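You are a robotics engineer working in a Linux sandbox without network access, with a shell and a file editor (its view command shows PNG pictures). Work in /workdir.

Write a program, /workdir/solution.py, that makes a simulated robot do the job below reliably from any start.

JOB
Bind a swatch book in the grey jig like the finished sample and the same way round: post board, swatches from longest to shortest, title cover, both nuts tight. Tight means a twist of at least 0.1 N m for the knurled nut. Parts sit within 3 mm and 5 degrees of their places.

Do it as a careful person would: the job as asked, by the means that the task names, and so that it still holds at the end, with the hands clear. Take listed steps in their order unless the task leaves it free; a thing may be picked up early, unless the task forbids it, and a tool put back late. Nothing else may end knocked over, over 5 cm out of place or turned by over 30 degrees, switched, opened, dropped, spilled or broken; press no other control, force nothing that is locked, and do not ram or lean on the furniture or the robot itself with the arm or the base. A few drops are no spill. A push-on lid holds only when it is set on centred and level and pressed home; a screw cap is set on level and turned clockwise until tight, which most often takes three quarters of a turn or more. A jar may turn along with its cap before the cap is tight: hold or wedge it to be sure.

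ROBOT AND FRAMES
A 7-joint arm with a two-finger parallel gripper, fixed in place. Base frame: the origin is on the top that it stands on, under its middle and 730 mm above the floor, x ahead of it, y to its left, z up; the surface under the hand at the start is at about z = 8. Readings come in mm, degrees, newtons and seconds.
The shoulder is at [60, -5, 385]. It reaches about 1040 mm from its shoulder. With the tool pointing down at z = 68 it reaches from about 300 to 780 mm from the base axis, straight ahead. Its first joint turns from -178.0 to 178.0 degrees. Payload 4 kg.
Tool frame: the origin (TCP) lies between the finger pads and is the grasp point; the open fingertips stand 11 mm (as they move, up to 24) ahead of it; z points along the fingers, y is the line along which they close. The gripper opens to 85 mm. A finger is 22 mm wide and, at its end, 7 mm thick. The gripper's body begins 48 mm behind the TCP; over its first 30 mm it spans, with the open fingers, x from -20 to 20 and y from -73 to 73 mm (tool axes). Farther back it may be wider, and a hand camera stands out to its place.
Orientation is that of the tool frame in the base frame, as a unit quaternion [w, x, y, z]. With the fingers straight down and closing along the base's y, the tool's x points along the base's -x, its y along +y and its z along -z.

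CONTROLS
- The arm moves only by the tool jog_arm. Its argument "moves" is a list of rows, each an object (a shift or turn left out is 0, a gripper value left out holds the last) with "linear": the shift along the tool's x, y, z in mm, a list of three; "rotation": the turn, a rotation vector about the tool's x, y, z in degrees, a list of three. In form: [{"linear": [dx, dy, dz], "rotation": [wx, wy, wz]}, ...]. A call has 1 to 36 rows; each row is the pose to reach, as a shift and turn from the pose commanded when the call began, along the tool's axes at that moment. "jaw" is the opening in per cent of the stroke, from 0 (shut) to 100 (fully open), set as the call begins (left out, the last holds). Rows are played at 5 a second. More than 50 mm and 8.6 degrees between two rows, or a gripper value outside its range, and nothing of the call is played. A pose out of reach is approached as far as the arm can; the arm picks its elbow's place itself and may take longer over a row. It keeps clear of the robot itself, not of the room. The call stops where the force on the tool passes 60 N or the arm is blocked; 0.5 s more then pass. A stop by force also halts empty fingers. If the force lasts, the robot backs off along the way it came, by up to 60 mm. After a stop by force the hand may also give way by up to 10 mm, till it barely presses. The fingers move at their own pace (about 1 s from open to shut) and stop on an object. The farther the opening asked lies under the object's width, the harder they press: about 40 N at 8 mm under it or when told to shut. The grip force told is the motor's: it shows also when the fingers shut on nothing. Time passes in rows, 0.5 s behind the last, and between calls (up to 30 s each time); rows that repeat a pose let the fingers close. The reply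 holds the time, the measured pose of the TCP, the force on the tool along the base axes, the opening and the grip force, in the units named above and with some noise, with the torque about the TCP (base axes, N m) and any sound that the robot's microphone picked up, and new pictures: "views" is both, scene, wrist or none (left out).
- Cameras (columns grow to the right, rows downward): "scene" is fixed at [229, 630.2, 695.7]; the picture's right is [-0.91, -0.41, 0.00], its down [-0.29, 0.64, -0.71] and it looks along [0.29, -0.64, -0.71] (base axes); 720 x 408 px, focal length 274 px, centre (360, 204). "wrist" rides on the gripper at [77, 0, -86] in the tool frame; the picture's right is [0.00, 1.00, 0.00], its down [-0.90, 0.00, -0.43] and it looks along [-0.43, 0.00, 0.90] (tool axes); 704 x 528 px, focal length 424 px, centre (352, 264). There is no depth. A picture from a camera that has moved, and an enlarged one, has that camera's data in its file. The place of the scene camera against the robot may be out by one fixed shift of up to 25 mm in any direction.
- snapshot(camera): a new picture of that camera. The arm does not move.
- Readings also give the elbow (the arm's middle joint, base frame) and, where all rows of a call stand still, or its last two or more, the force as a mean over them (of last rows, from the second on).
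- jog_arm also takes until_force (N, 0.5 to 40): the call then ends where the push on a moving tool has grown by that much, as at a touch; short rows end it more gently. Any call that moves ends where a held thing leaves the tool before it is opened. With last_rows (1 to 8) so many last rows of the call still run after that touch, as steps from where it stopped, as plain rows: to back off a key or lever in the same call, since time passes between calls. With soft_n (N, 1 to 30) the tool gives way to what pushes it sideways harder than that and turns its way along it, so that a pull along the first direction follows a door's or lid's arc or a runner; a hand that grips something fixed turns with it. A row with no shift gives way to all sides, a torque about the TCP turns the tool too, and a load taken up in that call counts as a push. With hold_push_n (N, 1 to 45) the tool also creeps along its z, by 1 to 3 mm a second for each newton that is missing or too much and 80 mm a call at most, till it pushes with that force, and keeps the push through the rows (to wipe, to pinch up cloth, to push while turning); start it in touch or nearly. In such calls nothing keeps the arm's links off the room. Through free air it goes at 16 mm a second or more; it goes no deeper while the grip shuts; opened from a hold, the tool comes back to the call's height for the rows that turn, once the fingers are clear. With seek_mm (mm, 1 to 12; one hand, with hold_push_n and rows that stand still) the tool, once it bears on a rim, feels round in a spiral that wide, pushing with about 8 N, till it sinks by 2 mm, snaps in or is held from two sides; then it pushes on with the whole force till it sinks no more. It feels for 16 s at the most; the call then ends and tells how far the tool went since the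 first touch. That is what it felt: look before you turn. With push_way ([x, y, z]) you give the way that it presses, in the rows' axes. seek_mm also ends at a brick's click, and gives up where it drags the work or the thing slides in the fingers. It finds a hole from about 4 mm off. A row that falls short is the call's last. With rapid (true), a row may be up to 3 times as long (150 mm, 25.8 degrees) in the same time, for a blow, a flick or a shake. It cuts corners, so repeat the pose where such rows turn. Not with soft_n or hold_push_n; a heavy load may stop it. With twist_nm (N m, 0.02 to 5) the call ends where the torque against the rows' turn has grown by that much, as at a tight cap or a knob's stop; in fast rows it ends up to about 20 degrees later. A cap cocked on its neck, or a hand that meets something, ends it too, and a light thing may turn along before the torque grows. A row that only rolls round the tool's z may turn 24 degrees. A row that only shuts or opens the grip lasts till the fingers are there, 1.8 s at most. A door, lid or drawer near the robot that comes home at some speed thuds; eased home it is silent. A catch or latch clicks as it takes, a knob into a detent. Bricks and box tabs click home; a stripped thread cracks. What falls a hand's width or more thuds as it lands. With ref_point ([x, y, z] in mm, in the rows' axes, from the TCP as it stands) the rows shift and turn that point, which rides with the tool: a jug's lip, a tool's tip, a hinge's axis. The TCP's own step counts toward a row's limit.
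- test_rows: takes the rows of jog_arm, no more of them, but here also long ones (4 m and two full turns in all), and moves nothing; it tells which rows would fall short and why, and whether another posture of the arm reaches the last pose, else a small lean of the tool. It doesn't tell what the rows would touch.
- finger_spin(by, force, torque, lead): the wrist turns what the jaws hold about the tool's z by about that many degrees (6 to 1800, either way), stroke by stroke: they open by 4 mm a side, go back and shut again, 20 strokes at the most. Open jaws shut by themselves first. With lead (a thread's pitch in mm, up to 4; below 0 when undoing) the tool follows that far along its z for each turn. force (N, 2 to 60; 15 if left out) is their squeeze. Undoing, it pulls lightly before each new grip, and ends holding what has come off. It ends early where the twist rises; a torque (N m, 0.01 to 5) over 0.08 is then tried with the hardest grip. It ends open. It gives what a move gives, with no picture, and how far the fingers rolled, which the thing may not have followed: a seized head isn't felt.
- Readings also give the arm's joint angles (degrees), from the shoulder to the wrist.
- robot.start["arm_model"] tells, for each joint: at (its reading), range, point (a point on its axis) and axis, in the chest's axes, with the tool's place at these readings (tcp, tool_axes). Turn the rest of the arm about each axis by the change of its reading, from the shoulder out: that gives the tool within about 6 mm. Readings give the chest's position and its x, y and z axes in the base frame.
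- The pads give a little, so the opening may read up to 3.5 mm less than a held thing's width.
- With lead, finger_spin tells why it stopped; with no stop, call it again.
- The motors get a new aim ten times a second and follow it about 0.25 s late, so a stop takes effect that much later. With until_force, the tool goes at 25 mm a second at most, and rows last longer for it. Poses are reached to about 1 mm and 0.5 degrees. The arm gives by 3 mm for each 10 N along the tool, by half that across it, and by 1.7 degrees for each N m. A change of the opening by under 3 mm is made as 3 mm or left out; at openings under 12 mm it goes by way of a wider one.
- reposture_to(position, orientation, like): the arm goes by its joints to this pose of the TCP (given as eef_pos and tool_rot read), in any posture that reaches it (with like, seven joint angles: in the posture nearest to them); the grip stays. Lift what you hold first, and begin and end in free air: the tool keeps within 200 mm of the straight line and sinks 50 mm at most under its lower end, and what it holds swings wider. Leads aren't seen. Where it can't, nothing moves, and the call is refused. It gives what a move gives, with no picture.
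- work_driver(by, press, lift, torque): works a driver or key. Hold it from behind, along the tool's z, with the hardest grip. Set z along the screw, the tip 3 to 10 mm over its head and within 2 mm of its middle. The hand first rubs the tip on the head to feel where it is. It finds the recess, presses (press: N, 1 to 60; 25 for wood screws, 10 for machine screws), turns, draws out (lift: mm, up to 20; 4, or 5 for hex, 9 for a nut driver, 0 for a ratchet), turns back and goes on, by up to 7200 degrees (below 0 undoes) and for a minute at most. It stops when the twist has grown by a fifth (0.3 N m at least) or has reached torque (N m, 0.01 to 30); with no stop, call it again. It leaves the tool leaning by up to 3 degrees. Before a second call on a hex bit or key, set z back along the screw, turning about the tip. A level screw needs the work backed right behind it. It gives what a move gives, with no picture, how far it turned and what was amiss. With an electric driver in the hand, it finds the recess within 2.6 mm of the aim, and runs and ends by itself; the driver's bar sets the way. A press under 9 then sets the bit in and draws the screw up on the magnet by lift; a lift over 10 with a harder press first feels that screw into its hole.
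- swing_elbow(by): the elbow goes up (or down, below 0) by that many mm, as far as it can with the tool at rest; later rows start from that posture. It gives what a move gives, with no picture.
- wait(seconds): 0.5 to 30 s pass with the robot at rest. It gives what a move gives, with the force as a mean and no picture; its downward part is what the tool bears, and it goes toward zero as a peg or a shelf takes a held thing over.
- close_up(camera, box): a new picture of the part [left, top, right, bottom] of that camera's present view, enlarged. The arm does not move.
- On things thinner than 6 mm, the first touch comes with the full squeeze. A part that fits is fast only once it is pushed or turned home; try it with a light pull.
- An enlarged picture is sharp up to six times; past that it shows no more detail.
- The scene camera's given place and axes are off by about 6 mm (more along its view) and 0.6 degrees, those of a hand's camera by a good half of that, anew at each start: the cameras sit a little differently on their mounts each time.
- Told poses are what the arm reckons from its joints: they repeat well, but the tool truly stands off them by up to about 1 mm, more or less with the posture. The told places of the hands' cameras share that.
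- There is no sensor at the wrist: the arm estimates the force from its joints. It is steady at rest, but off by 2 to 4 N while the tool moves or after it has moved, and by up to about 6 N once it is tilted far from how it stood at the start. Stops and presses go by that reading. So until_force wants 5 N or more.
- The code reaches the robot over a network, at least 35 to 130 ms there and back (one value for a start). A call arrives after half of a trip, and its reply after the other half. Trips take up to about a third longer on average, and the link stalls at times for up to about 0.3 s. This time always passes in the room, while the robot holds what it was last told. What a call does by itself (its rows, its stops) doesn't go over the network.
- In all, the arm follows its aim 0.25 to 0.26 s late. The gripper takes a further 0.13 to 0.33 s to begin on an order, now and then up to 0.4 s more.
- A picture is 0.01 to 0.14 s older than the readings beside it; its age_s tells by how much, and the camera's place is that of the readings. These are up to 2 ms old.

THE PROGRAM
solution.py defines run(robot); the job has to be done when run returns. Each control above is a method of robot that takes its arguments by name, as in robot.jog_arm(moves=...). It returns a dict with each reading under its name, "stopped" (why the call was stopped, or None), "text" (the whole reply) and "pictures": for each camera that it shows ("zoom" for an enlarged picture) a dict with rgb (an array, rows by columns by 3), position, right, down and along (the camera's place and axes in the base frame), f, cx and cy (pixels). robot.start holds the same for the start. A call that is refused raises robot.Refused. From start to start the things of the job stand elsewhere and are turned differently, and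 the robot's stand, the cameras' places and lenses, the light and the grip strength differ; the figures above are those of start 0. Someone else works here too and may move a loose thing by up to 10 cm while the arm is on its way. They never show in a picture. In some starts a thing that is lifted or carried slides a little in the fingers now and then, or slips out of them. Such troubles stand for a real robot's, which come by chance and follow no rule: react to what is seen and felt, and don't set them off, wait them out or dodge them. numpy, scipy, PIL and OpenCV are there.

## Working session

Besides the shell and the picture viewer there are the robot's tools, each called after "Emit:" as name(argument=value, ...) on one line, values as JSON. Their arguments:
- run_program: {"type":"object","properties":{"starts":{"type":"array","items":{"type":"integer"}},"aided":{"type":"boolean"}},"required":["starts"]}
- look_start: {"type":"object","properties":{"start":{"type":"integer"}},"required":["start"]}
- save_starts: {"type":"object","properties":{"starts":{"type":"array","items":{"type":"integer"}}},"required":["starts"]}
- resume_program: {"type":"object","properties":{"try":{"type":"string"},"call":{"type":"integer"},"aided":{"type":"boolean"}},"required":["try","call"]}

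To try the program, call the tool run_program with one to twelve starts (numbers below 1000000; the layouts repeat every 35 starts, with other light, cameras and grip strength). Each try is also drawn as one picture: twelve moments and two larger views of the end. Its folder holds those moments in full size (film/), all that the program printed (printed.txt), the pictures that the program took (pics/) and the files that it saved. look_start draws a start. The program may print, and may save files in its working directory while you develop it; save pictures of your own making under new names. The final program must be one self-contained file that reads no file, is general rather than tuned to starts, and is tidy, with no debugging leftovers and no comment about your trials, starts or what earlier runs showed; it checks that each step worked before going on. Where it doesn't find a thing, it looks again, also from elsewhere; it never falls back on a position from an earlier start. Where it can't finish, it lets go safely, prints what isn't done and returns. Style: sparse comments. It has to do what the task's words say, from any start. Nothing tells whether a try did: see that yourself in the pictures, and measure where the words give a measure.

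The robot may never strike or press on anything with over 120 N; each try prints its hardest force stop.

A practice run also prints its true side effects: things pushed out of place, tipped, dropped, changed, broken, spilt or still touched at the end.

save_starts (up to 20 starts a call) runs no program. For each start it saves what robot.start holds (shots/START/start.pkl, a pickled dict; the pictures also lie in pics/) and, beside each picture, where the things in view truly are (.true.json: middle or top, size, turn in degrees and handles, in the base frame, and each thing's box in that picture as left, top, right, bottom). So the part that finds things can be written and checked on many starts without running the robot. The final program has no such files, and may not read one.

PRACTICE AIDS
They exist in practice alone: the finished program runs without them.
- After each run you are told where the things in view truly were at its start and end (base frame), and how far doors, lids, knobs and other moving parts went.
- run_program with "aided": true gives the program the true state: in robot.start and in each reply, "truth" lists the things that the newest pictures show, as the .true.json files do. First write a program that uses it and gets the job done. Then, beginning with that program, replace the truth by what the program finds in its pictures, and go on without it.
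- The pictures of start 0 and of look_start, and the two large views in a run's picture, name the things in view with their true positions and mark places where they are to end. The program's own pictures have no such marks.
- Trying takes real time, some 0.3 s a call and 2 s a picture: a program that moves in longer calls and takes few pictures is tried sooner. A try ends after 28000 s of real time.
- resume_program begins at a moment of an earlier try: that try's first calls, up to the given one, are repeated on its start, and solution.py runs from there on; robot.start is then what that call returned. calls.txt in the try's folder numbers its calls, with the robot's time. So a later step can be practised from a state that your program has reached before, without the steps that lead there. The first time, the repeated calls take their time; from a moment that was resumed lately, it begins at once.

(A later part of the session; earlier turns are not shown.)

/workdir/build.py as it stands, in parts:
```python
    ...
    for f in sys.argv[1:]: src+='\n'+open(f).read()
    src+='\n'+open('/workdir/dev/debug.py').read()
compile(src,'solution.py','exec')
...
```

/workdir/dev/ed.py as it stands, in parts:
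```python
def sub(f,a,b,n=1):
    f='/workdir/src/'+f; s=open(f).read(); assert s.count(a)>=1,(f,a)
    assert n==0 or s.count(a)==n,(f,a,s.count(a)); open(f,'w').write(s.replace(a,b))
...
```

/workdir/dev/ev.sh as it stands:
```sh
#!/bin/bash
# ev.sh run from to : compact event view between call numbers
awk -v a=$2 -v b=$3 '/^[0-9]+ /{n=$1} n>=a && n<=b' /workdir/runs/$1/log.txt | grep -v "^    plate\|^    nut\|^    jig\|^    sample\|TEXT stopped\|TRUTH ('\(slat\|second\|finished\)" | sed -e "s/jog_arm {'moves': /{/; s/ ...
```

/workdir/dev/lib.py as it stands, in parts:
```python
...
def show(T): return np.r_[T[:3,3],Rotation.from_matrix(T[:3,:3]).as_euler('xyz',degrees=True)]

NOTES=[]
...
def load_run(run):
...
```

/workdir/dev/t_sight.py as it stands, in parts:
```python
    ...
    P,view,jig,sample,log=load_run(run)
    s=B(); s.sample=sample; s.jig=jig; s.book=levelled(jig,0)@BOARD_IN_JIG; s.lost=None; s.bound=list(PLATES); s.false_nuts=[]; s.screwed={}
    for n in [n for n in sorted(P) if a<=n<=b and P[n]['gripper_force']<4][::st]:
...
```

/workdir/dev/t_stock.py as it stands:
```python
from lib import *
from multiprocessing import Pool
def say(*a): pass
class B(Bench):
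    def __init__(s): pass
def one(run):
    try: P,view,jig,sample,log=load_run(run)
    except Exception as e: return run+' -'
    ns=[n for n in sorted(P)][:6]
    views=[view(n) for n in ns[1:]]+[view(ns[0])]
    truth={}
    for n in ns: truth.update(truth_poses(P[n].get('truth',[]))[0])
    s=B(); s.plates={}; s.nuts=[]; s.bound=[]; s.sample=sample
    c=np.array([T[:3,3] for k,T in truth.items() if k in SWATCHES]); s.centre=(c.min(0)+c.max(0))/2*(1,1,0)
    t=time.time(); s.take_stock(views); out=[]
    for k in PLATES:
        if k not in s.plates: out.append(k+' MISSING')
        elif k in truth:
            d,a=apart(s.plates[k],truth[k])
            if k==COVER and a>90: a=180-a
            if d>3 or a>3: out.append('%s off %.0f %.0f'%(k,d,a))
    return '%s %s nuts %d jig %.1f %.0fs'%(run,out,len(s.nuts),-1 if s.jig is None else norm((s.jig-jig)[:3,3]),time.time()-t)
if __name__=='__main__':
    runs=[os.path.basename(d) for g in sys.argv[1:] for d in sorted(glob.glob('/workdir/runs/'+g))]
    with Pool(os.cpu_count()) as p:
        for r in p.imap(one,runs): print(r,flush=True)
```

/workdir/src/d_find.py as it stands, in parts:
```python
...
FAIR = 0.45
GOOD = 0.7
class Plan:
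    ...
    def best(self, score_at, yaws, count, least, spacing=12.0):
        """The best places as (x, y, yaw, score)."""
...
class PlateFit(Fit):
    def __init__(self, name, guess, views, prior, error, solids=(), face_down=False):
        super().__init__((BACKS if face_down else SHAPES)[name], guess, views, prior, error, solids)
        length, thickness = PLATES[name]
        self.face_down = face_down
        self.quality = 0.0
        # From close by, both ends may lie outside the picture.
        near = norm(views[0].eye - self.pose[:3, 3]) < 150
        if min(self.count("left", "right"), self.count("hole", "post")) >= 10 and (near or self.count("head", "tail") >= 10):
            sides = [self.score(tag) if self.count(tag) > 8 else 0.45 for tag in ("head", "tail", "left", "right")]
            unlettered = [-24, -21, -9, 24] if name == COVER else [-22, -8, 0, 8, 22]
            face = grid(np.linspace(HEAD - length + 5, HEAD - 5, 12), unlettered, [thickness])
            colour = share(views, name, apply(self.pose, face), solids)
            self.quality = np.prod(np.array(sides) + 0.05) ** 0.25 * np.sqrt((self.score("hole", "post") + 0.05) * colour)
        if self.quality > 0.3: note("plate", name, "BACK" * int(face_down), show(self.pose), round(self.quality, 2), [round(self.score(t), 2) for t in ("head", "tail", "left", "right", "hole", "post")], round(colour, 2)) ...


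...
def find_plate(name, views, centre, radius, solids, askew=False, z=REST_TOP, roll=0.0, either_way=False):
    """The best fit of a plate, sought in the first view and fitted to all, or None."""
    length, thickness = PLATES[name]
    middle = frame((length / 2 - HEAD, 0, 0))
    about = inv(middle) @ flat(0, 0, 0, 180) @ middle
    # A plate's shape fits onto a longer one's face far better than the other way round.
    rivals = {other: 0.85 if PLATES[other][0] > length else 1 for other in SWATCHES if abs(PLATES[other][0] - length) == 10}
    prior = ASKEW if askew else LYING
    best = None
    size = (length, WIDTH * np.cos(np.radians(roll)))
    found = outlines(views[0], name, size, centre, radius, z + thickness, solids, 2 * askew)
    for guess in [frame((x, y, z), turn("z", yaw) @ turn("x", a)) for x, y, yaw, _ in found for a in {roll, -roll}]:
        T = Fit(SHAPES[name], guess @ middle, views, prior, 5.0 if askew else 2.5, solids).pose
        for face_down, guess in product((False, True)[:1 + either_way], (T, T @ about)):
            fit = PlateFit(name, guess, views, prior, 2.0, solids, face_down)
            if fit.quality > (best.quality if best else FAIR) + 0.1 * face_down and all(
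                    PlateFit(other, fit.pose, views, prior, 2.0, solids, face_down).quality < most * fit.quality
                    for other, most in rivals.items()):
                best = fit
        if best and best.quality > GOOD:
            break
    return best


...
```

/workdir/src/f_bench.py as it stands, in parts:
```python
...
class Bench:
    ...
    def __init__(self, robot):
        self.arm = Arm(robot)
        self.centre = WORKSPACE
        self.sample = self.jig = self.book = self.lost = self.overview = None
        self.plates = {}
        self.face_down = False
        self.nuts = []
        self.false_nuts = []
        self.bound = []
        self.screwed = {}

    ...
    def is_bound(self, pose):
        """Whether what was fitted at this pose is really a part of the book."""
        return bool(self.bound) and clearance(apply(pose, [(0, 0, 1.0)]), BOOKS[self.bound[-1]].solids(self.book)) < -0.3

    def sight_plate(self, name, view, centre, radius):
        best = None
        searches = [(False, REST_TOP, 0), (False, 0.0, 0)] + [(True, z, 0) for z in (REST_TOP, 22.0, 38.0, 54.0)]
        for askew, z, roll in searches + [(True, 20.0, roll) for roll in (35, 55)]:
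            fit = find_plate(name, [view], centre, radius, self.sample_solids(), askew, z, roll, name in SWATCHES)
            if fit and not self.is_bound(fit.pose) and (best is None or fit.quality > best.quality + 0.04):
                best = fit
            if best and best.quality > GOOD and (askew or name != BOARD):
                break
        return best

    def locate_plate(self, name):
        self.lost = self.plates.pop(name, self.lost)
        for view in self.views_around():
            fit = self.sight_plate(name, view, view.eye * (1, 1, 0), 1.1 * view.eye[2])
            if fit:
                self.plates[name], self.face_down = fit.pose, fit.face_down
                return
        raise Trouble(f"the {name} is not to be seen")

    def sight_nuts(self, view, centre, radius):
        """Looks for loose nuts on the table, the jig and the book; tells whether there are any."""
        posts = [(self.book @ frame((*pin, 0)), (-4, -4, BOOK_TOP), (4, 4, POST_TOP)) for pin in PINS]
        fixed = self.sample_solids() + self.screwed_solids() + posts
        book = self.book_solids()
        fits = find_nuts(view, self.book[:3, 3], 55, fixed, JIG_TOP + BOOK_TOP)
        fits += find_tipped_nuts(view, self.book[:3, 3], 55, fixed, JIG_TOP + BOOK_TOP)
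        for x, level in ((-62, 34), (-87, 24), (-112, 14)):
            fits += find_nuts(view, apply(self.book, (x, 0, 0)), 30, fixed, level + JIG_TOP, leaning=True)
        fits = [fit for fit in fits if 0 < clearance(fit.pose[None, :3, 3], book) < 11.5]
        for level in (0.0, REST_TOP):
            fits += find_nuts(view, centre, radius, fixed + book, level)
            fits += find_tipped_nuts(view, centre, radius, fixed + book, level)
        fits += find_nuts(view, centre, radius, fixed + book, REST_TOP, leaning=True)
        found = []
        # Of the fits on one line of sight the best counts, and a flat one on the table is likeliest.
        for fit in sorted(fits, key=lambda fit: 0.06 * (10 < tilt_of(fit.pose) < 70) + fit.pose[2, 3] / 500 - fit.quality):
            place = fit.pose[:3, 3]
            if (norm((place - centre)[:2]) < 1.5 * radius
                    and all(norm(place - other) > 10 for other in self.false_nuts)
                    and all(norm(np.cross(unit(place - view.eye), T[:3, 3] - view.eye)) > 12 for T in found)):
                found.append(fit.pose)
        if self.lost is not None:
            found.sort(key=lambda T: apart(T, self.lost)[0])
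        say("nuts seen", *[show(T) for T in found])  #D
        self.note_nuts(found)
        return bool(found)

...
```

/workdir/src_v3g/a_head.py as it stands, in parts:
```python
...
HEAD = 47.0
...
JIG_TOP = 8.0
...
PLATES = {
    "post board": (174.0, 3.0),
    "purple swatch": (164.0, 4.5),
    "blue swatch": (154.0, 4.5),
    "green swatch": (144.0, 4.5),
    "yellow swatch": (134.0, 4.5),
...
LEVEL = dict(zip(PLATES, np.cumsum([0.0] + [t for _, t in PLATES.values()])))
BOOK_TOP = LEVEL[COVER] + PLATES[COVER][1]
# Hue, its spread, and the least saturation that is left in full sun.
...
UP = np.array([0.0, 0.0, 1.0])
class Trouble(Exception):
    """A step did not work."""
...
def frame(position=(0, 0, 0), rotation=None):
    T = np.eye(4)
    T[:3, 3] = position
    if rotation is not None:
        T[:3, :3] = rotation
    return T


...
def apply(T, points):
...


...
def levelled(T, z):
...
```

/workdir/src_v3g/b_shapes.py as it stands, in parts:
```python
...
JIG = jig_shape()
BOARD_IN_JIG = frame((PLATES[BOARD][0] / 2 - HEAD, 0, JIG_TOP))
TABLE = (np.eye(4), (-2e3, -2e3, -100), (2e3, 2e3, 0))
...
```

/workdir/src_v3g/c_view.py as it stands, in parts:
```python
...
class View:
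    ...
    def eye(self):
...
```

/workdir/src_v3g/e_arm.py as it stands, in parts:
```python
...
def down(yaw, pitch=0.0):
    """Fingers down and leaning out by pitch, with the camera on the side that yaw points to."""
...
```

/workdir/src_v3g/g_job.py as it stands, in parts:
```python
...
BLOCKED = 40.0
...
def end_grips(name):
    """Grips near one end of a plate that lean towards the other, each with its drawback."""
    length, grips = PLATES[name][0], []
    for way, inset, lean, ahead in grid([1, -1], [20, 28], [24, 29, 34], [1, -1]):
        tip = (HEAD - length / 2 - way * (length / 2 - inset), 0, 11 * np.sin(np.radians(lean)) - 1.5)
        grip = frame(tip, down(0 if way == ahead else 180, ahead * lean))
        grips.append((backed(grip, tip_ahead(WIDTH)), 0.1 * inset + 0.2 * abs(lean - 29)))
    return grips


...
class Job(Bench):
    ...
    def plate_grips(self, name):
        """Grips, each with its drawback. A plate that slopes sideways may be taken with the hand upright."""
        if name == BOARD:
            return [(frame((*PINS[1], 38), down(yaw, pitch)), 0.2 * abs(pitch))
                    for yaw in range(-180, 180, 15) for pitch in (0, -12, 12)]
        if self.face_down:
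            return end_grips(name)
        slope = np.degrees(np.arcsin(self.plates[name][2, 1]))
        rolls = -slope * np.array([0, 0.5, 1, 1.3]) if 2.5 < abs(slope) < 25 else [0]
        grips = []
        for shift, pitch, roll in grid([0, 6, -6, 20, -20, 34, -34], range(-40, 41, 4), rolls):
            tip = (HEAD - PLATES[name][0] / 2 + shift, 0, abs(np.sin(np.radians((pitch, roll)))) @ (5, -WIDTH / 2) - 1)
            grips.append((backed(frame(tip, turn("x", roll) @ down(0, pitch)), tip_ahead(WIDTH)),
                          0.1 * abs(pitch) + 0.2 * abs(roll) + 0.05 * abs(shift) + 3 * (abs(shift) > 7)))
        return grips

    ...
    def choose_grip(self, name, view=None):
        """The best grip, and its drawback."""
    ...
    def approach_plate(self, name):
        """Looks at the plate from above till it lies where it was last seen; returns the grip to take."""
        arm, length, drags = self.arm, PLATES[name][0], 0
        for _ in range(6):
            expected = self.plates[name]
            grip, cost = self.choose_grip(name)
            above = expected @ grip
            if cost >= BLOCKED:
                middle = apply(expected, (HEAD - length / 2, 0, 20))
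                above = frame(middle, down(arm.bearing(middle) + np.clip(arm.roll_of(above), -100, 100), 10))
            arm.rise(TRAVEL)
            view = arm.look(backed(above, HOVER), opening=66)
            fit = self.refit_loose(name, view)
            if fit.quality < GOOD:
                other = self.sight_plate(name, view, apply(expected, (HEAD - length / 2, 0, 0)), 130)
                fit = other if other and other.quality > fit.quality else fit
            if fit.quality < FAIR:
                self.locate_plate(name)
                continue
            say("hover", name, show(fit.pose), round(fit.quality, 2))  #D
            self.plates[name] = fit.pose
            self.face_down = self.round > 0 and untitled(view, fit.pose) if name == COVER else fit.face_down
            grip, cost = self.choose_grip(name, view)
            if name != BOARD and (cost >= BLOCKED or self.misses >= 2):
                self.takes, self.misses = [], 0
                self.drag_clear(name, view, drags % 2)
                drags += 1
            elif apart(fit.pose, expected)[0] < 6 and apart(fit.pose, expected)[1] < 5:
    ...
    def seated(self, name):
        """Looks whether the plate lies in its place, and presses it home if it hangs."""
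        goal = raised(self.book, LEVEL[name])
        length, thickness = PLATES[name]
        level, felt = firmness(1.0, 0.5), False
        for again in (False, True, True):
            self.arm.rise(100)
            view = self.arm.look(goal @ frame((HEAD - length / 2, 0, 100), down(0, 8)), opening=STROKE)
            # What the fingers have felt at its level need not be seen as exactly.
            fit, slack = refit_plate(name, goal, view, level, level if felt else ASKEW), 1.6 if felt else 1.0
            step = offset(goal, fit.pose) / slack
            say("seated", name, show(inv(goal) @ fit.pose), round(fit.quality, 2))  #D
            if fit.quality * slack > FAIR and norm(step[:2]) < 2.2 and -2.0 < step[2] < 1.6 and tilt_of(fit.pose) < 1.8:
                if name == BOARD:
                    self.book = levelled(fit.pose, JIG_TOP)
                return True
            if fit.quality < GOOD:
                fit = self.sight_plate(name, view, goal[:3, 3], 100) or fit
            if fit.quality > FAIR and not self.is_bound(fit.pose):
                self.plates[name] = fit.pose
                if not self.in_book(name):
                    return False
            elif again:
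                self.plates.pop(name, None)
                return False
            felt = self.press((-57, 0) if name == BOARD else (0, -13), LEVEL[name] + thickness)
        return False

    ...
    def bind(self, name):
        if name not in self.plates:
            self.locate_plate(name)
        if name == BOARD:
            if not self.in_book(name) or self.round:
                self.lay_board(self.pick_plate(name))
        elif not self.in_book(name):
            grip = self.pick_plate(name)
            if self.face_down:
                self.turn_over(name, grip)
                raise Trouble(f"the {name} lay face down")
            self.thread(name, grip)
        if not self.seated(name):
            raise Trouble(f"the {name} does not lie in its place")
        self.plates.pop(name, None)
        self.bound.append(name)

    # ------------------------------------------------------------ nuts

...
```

```bash
cd /workdir; cat > /tmp/e3.py <<'EOF'
import sys; sys.path.insert(0,'/workdir/dev')
from ed import *
D='d_find.py'; G='g_job.py'; F='f_bench.py'; A='a_head.py'; B='b_shapes.py'
sub(A,'BOOK_TOP = LEVEL','MIDDLE = {name: HEAD - length / 2 for name, (length, _) in PLATES.items()}\nBOOK_TOP = LEVEL')
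sub(B,'frame((PLATES[BOARD][0] / 2 - HEAD, 0, JIG_TOP))','frame((-MIDDLE[BOARD], 0, JIG_TOP))')
sub(D,'frame((length / 2 - HEAD, 0, 0))','frame((-MIDDLE[name], 0, 0))')
sub(G,'HEAD - PLATES[name][0] / 2','MIDDLE[name]')
sub(G,'HEAD - length / 2','MIDDLE[name]',0)
sub(G,'''        arm, length, drags = self.arm, PLATES[name][0], 0
''','''        arm, drags = self.arm, 0
''')
sub(G,'''        length, thickness = PLATES[name]
        level, felt''','''        level, felt''')
sub(G,'(0, -13), LEVEL[name] + thickness)','(0, -13), LEVEL[name] + PLATES[name][1])')
sub(G,'''            grip, cost = self.choose_grip(name)
            above = expected @ grip
            if cost >= BLOCKED:
                middle = apply(expected, (MIDDLE[name], 0, 20))
                above = frame(middle, down(''','''            middle = apply(expected, (MIDDLE[name], 0, 0))
            grip, cost = self.choose_grip(name)
            above = expected @ grip
            if cost >= BLOCKED:
                above = frame(middle + 20 * UP, down(''')
sub(G,'''self.sight_plate(name, view, apply(expected, (MIDDLE[name], 0, 0)), 130)''','''self.sight_plate(name, view, middle, 130)''')
sub(G,'''            if fit.quality < FAIR:
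                self.locate_plate(name)
''','''            if fit.quality < FAIR:
                self.mirages.append(middle)
                self.locate_plate(name)
''')
sub(G,'''        self.bound.append(name)
''','''        self.bound.append(name)
        self.mirages = []
''')
sub(G,'false_nuts','mirages',0)
sub(F,'''        self.false_nuts = []
        self.bound''','''        # Places where a closer look did not show what was sought.
        self.mirages = []
        self.bound''')
sub(F,'''                    and all(norm(place - other) > 10 for other in self.false_nuts)
''','''                    and all(norm(place - other) > 10 for other in self.mirages)
''')
sub(F,'false_nuts','mirages',0)
sub(F,'''            if fit and not self.is_bound(fit.pose) and (best is None or fit.quality > best.quality + 0.04):
''','''            if fit and self.credible(name, fit) and (best is None or fit.quality > best.quality + 0.04):
''')
sub(F,'''    def sight_plate(self, name''','''    def credible(self, name, fit):
        middle = apply(fit.pose, (MIDDLE[name], 0, 0))
        doubted = fit.quality < GOOD and any(norm((middle - place)[:2]) < 45 for place in self.mirages)
        return not (doubted or self.is_bound(fit.pose))

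    def sight_plate(self, name''')
sub(F,'''        raise Trouble(f"the {name} is not to be seen")''','''        self.mirages = []
        raise Trouble(f"the {name} is not to be seen")''')
EOF
python3 /tmp/e3.py; python3 build.py; sed -i 's/s.false_nuts/s.mirages/' dev/t_sight.py; sed -i 's/s.sample=sample$/s.sample=None; s.jig=None/' dev/t_stock.py
cat > dev/t_false.py <<'EOF'
from lib import *
class B(Bench):
    def __init__(s): pass
run,name=sys.argv[1],sys.argv[2]
P,view,jig,sample,log=load_run(run)
s=B(); s.sample=sample; s.jig=jig; s.book=levelled(jig,0)@BOARD_IN_JIG; s.bound=list(PLATES)[:list(PLATES).index(name)]; s.mirages=[]
for n in map(int,sys.argv[3].split(',')):
    v=view(n); t=time.time(); f=s.sight_plate(name,v,v.eye*(1,1,0),1.1*v.eye[2]); NOTES.clear()
    print(n, f and (show(f.pose),round(f.quality,2)), '%.0fs'%(time.time()-t))
EOF
cd dev; python3 t_false.py 025_start33 "orange swatch" 103,104,109,113,117,121,125,130,135,162
```

```text
2155 lines
103 None 5s
104 None 4s
109 None 4s
113 None 5s
117 None 4s
121 (array([ 522.56,   -4.78,    8.7 ,  -78.81,   -1.8 , -179.66]), np.float64(0.5)) 5s
125 (array([522.21,  62.45, -22.96, -83.77,   7.44, 178.03]), np.float64(0.48)) 4s
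130 None 4s
135 (array([ 522.39,   -4.53,    8.77,  -78.77,   -1.45, -179.73]), np.float64(0.52)) 4s
162 (array([ 302.22, -281.32,    7.26,    0.06,    0.04,    9.39]), np.float64(0.78)) 0s
```

```bash
cd /workdir/dev; timeout 570 python3 t_stock.py '025_*' '024_start5*' '024_start2[3579]' 2>&1 | tail -30
```

```text
025_start21 ['post board off 3 7'] nuts 2 jig 0.0 8s
025_start22 [] nuts 2 jig 0.0 9s
025_start24 ['post board off 6 15'] nuts 2 jig 0.0 9s
025_start26 ['post board off 4 4'] nuts 2 jig 0.0 9s
025_start28 [] nuts 2 jig 0.0 9s
025_start30 ['post board off 4 7'] nuts 2 jig 0.1 9s
025_start31 [] nuts 2 jig 0.0 8s
025_start32 [] nuts 2 jig 0.0 8s
025_start33 [] nuts 2 jig 0.0 7s
025_start55 ['post board off 7 2'] nuts 2 jig 0.1 8s
025_start64 ['orange swatch off 4 0'] nuts 2 jig 0.0 8s
025_start65 ['post board off 4 7'] nuts 2 jig 0.0 8s
024_start51 ['post board off 7 14'] nuts 2 jig 0.0 8s
024_start55 ['post board off 7 2'] nuts 2 jig 0.0 9s
024_start23 [] nuts 2 jig 0.1 9s
024_start25 ['post board off 3 4'] nuts 2 jig 0.0 9s
024_start27 [] nuts 2 jig 0.0 9s
024_start29 [] nuts 2 jig 0.1 8s
```

```bash
cd /workdir; bash dev/ev.sh 025_start31 52 92 "T ('knurled\|T ('post\|T ('title" | grep -v "paper swatch', (1[0-5]" | head -90; bash dev/ev.sh 025_start64 203 236 "T ('knurled\|T ('post\|T ('paper" | head -70
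```

```text
52 {1} [330.6, 155.8, 40.2] F [-0.4, 0.8, 0.3] w 66.5 0.0 
53 {6, uf: 6.0} [330.3, 154.7, 27.3] F [-0.5, 0.6, 3.6] w 66.5 0.4 stopped in row 6: force
54 {1} [330.3, 154.7, 27.4] F [-0.7, 0.9, 2.6] w 66.5 0.1 
55 {5, jaw: 56.9} [331.5, 156.1, 29.8] F [0.6, 2.3, 6.1] w 54.0 20.9 
56 {8} [329.4, 154, 44.8] F [-0.4, 0.6, -0.9] w 43.6 0.0 stopped in row 3: the held thing left the tool
## TROUBLE ('purple swatch',) the arm stopped: stopped in row 3: the held thing left the tool
57 {2} [330.7, 153.9, 64.9] F [0.1, 1.8, -1.3] w 48.8 0.0 
58 {3} [329.9, 153.6, 134.8] F [0.6, 0.7, 0] w 48.8 0.0 
59 {6, jaw: 100, V} [388.9, 153.9, 229.7] F [0.2, 1, -0.2] w 84.8 0.1 
 T ('paper swatch', (164, 54, 4)) ([291, 159, 10], 171, 0, [8, 13])
## grip purple swatch [-35. 0. 18.99 180. 0. 0. ] 9.8
60 {7, jaw: 77.5, V} [292.4, 159.9, 151.8] F [0, 1.2, 1.5] w 66.0 0.0 
## hover purple swatch [327.52 155.19 7.93 0.01 -0.23 -8.35] 0.97
## grip purple swatch [-35. 0. 18.99 180. 0. 0. ] 11.9
61 {7, jaw: 77.5, V} [292.6, 159.9, 48.8] F [-0.6, 2, 0.1] w 66.0 0.1 
## close purple swatch [327.26 155.06 7.66 0.07 -0.09 -8.33] 0.94
62 {1} [292.8, 160.3, 40] F [-0.3, 0.5, -0.1] w 66.0 0.1 
63 {6, uf: 6.0} [292.9, 160.3, 28.2] F [-0.2, 0.4, 1.9] w 66.0 0.7 stopped in row 6: force
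64 {1} [292.9, 160.3, 28.4] F [-0.1, 0.5, 0.9] w 66.0 0.3 
65 {5, jaw: 56.9} [293.4, 161.2, 32.8] F [-1, 1.3, 12] w 50.4 4.4 
## TROUBLE ('purple swatch',) the fingers missed the purple swatch
66 {4, jaw: 73.2} [293.2, 161.2, 33.4] F [0.2, 0.9, -1.1] w 61.9 0.0 
67 {2} [292.2, 160.4, 43.7] F [-0.4, 2, -0.4] w 61.9 0.1 
68 {2} [292.5, 160.2, 63.3] F [-1.3, 1.2, -0.7] w 61.9 0.0 
69 {3} [292.7, 160.1, 135] F [-0.5, 1.3, 0.1] w 61.9 0.0 
## grip purple swatch [-48.16 0. 19.5 180. 20. 0. ] 17.1
70 {6, jaw: 77.5, V} [322.6, 154.7, 144.4] F [-1.1, 2.3, 0.3] w 66.0 0.0 
 T ('paper swatch', (164, 54, 4)) ([292, 161, 10], 171, 0, [8, 13])
## hover purple swatch [327.63 156.52 7.7 0.19 -0.2 -8.36] 0.97
## grip purple swatch [-15. 0. 18.99 180. 0. 0. ] 16.0
71 {8, jaw: 77.5, V} [313.5, 158.2, 49.4] F [-0.7, 0.1, 0.6] w 66.0 0.1 
## close purple swatch [327.31 156.57 7.53 0.14 -0.07 -8.36] 0.91
72 {1} [313, 157.7, 40.2] F [-0.8, 1.1, 1.6] w 66.0 0.0 
73 {6, uf: 6.0} [312.4, 158.8, 27.9] F [-1.5, 0.9, 2.7] w 66.5 0.2 stopped in row 6: force
74 {1} [312.2, 159.9, 28] F [-0.8, 0.9, 1.3] w 66.0 0.3 
75 {5, jaw: 56.9} [312.8, 159.3, 32.7] F [-2.4, -0.7, 12.6] w 50.4 4.5 
## TROUBLE ('purple swatch',) the fingers missed the purple swatch
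76 {4, jaw: 73.2} [313, 159.2, 33.4] F [-0.9, 0, 0.8] w 62.4 0.1 
77 {2} [312.4, 159.5, 43.8] F [-0.2, 0.4, -0.1] w 62.4 0.1 
78 {2} [312.4, 159, 63.3] F [0.5, 0.4, -1.6] w 62.4 0.1 
79 {3} [312, 159.2, 134.9] F [0.3, 0.6, -0.2] w 62.4 0.0 
## grip purple swatch [-29.25 0. 18.11 180. 36. 0. ] 55.7
80 {5, jaw: 77.5, V} [272.2, 165.3, 150.3] F [0.2, 0.1, 1.2] w 66.5 0.0 
 T ('paper swatch', (164, 54, 4)) ([292, 162, 10], 171, 0, [8, 13])
## hover purple swatch [327.42 157.73 7.64 0.08 -0.08 -8.84] 0.97
## grip purple swatch [-24.84 0. 19.59 180. 12. 0. ] 53.8
## drag [293.75 169.04 35.78 180. 0. 36.93] [ -5.18 -19.32 0. ]
81 {11, jaw: 0.0} [294.9, 170.6, 150.6] F [-0.5, 1, -0.1] w 0.0 17.4 
82 {3} [293.8, 169.6, 55.1] F [-0.5, -0.2, 0.2] w 0.0 17.9 
83 {17, uf: 6.0} [294.2, 169.6, 36.3] F [0.1, 1.2, 1.1] w 0.0 17.7 stopped in row 13: force
84 {7, 'hold_push_n': 5} [288.8, 150.7, 36.2] F [-0.2, 2.2, 2.8] w 0.0 12.6 
85 {1} [288.7, 150.2, 64.5] F [-0.4, 1.1, -1.1] w 0.0 17.4 
86 {3} [289.6, 151.3, 134] F [-1.1, 1.1, -0.1] w 0.0 17.5 
87 {9, jaw: 100, V} [382.3, 138.5, 229.8] F [-0.2, 0.3, -1.1] w 85.2 0.0 
 T ('paper swatch', (164, 54, 4)) ([287, 144, 10], 171, 0, [8, 13])
## grip purple swatch [-33.61 0. 19.29 180. 4. 0. ] 1.0
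88 {6, jaw: 77.5, V} [297.1, 143, 151.9] F [1.6, 1.1, 0] w 66.5 0.1 
## hover purple swatch [322.75 139.43 7.79 0.15 -0.26 -8.93] 0.95
## grip purple swatch [-33.61 0. 19.29 180. 4. 0. ] 1.0
89 {7, jaw: 77.5, V} [289.9, 143.7, 49.2] F [-0.3, 1.5, 1.3] w 66.5 0.0 
## close purple swatch [322.53 139.38 7.54 0.16 -0.11 -8.94] 0.87
90 {1} [289.4, 143, 40.3] F [-0.7, 1.5, 0.4] w 66.5 0.1 
91 {6, uf: 6.0} [289.7, 145.9, 23.5] F [-0.1, 0.5, 1.2] w 66.5 0.2 
92 {1} [289.8, 146, 26.8] F [-0.2, 0.9, -0.4] w 66.5 0.2 
203 {8} [269.8, -130.4, 104.7] F [-0.6, -0.3, -0.5] w 53.8 22.3 
204 {4} [329.3, -29.1, 105] F [-1.4, 0.4, 0.1] w 53.8 22.6 
205 {3, jaw: 70.2} [411.3, -29.5, 104.2] F [0, -1.5, 0.3] w 60.1 0.0 
206 {3, jaw: 56.9} [411.2, -29.5, 104.2] F [0, -1.4, 0.5] w 48.8 0.1 
## TROUBLE ('title cover',) the arm stopped: INJECTED the held thing left the tool
207 {3} [414.6, -29.7, 124.2] F [-0.5, -1.4, 0.3] w 48.8 0.1 
208 {1} [414.5, -29.6, 136.2] F [0.8, -0.8, 1] w 49.1 0.0 
209 {7, jaw: 100, V} [470.7, -29.5, 230.7] F [0.6, -3.2, -0.6] w 85.0 0.1 
 T ('title cover', (94, 54, 3)) ([413, -30, 2], 180, 0, [0, 3])
## grip title cover [ 7.39 0. 19.29 180. 4. 0. ] 11.3
210 {6, jaw: 77.5, V} [428.7, -31, 143.8] F [-0.3, -0.5, 0] w 65.9 0.1 
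## hover title cover [414.92 -30.08 3.15 0.08 -2.38 -0.12] 0.73
## title 1704 [ 76.44 182.5 ]
## grip title cover [ 0. 0. 18.99 180. 0. 0. ] 6.3
211 {7, jaw: 77.5, V} [413.8, -29.9, 45.1] F [3, -1.2, -0.3] w 65.9 0.1 
 T ('title cover', (94, 54, 3)) ([478, 15, 2], 179, 0, [0, 3])
## close title cover [414.98 -31.74 2.82 0.07 -2.39 0.48] 0.02
## TROUBLE ('title cover',) the title cover has moved
212 {2} [412.6, -29.8, 66] F [2.2, -0.6, 0.8] w 65.9 0.1 
213 {3} [413.6, -30.3, 134.6] F [-0.7, -1.1, 1] w 65.9 0.1 
## grip title cover [ 10.16 0. 19.59 180. 12. 0. ] 7.8
214 {5, jaw: 77.5, V} [444.6, -30.3, 146.8] F [1.2, -0.6, -2.2] w 65.9 0.0 
## hover title cover [479.34 14.54 0.3 -0.11 -0.17 -1.55] 0.71
## title 1704 [ 84.03 207.44]
## grip title cover [ 0. 0. 18.99 180. 0. 0. ] 33.4
## grip title cover [ 0. 0. 18.99 180. 0. 0. ] 0.2
215 {5, jaw: 77.5, V} [478.7, 14.7, 144.8] F [-0.4, -1.6, 0.5] w 65.9 0.1 
## hover title cover [478.9 14.7 -0.59 -0.13 -0.07 -1.44] 0.76
## title 1704 [ 81.97 194.84]
## grip title cover [ 34. 0. 18.99 180. 0. 0. ] 33.5
216 {7, jaw: 77.5, V} [512.3, 13, 41.5] F [0.1, 0.9, -1.3] w 65.9 0.0 
## close title cover [478.96 14.73 -0.33 -0.14 -0.01 -1.45] 0.81
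217 {1} [512.9, 13, 32.8] F [0.6, 0.9, -1] w 65.9 0.1 
218 {6, uf: 6.0} [512.8, 13.8, 25.2] F [1.2, -1.2, 0.8] w 65.9 0.1 stopped in row 6: force
## TROUBLE ('title cover',) something is in the way beside the title cover
219 {3} [513.1, 14, 44.7] F [0.3, -0.2, -1.1] w 65.9 0.2 
220 {3} [513.7, 13.8, 134.6] F [0.4, 0, -0.3] w 65.9 0.0 
## grip title cover [ 0. 0. 18.99 180. 0. 0. ] 0.8
221 {4, jaw: 77.5, V} [479.9, 14.4, 143.1] F [0.1, -1.1, 0.3] w 65.9 0.0 
## hover title cover [478.96 14.75 -0.56 0.15 0.05 -1.46] 0.75
## title 1704 [ 86.35 208.13]
## grip title cover [ 0. 0. 18.99 180. 0. 0. ] 34.7
222 {7, jaw: 77.5, V} [479, 14, 41.6] F [1, -1.5, 1] w 65.9 0.0 
## close title cover [478.79 14.61 -0.35 -0.01 0.1 -1.47] 0.73
223 {1} [478.4, 14.3, 32.4] F [0.9, 0, 0.9] w 65.9 0.2 
224 {6, uf: 6.0} [478.7, 14.3, 20.4] F [1.2, -0.6, 2.7] w 65.9 0.0 stopped in row 6: force
## TROUBLE ('title cover',) something is in the way beside the title cover
225 {2} [479.5, 14.4, 40.6] F [1, 0.9, 0] w 65.9 0.0 
226 {4} [478.8, 14.8, 135.2] F [0, -1.1, -0.7] w 65.9 0.1 
## grip title cover [ 10.16 0. 19.59 180. 12. 0. ] 4.9
227 {5, jaw: 77.5, V} [514.9, 14.9, 141.4] F [0.4, 0.6, 1.9] w 65.9 0.2 
## hover title cover [478.69 14.81 -0.66 0.11 -0.07 -1.5 ] 0.73
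## title 1704 [ 86.48 201.74]
## grip title cover [ 20. 0. 18.99 180. 0. 0. ] 38.8
## drag [478.68 14.81 26.02 180. 0. 2.42] [-12.5 -21.65 0. ]
228 {6, jaw: 0.0} [479.3, 16, 141.4] F [-0.6, 0.1, -0.9] w 0.0 28.1 
229 {3} [478.6, 15, 45.8] F [-0.3, -1.5, 0.3] w 0.0 27.7 
230 {16, uf: 6.0} [479, 14.8, 26.9] F [0.9, -1.4, 0.7] w 0.0 28.4 stopped in row 12: force
231 {8, 'hold_push_n': 8} [468.8, -4.7, 26.8] F [3.6, 2.1, 10.1] w 0.0 28.6 
232 {1} [466, -6.3, 52.4] F [0.9, -1.5, 0.5] w 0.0 28.4 
233 {3} [466.5, -6.4, 135.5] F [-0.1, -0.9, -1.3] w 0.0 28.8 
234 {6, jaw: 100, V} [446.9, -7.4, 230.2] F [0.7, -2.2, -1.3] w 84.6 0.0 
 T ('title cover', (94, 54, 3)) ([469, -4, 2], 178, 0, [0, 3])
## grip title cover [ 0. 0. 18.99 180. 0. 0. ] 2.9
235 {6, jaw: 77.5, V} [470.1, -3.8, 142.8] F [-1.4, -1.4, -1.7] w 65.9 0.0 
## hover title cover [470.02 -3.44 0.58 0. -0.32 -2.1 ] 0.7
## title 1704 [ 86.76 207.78]
## grip title cover [ 0. 0. 18.99 180. 0. 0. ] 0.2
236 {6, jaw: 77.5, V} [470, -3.3, 43.2] F [0.2, -1.3, 0.3] w 65.9 0.1 
## close title cover [469.59 -3.95 -0.3 0.11 -0.05 -2. ] 0.76
```

```bash
cd /workdir; ls; wc -l src/*; cat build.py; ls runs | tail -30
```

```text
build.py
dev
mont.py
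pics
runs
shots
show.py
solution.py
src
src_v1
src_v2
src_v3a
src_v3b
src_v3c
src_v3d
src_v3e
src_v3f
src_v3g
start0
stats.py
   189 src/a_head.py
   171 src/b_shapes.py
   248 src/c_view.py
   351 src/d_find.py
   170 src/e_arm.py
   238 src/f_bench.py
   749 src/g_job.py
  2116 total
import glob,sys,re
src=''.join(open(f).read() for f in sorted(glob.glob('/workdir/src/*.py')))
if 'final' in sys.argv:
    src=''.join(l for l in src.splitlines(True) if not l.rstrip().endswith('#D'))
else:
    for f in sys.argv[1:]: src+='\n'+open(f).read()
    src+='\n'+open('/workdir/dev/debug.py').read()
compile(src,'solution.py','exec')
open('/workdir/solution.py','w').write(src.rstrip()+'\n')
print(len(src.splitlines()),'lines')
023_start16
023_start17
023_start18
023_start19
023_start2
023_start20
024_start16
024_start21
024_start22
024_start23
024_start24
024_start25
024_start26
024_start27
024_start29
024_start34
024_start51
024_start55
025_start21
025_start22
025_start24
025_start26
025_start28
025_start30
025_start31
025_start32
025_start33
025_start55
025_start64
025_start65
```

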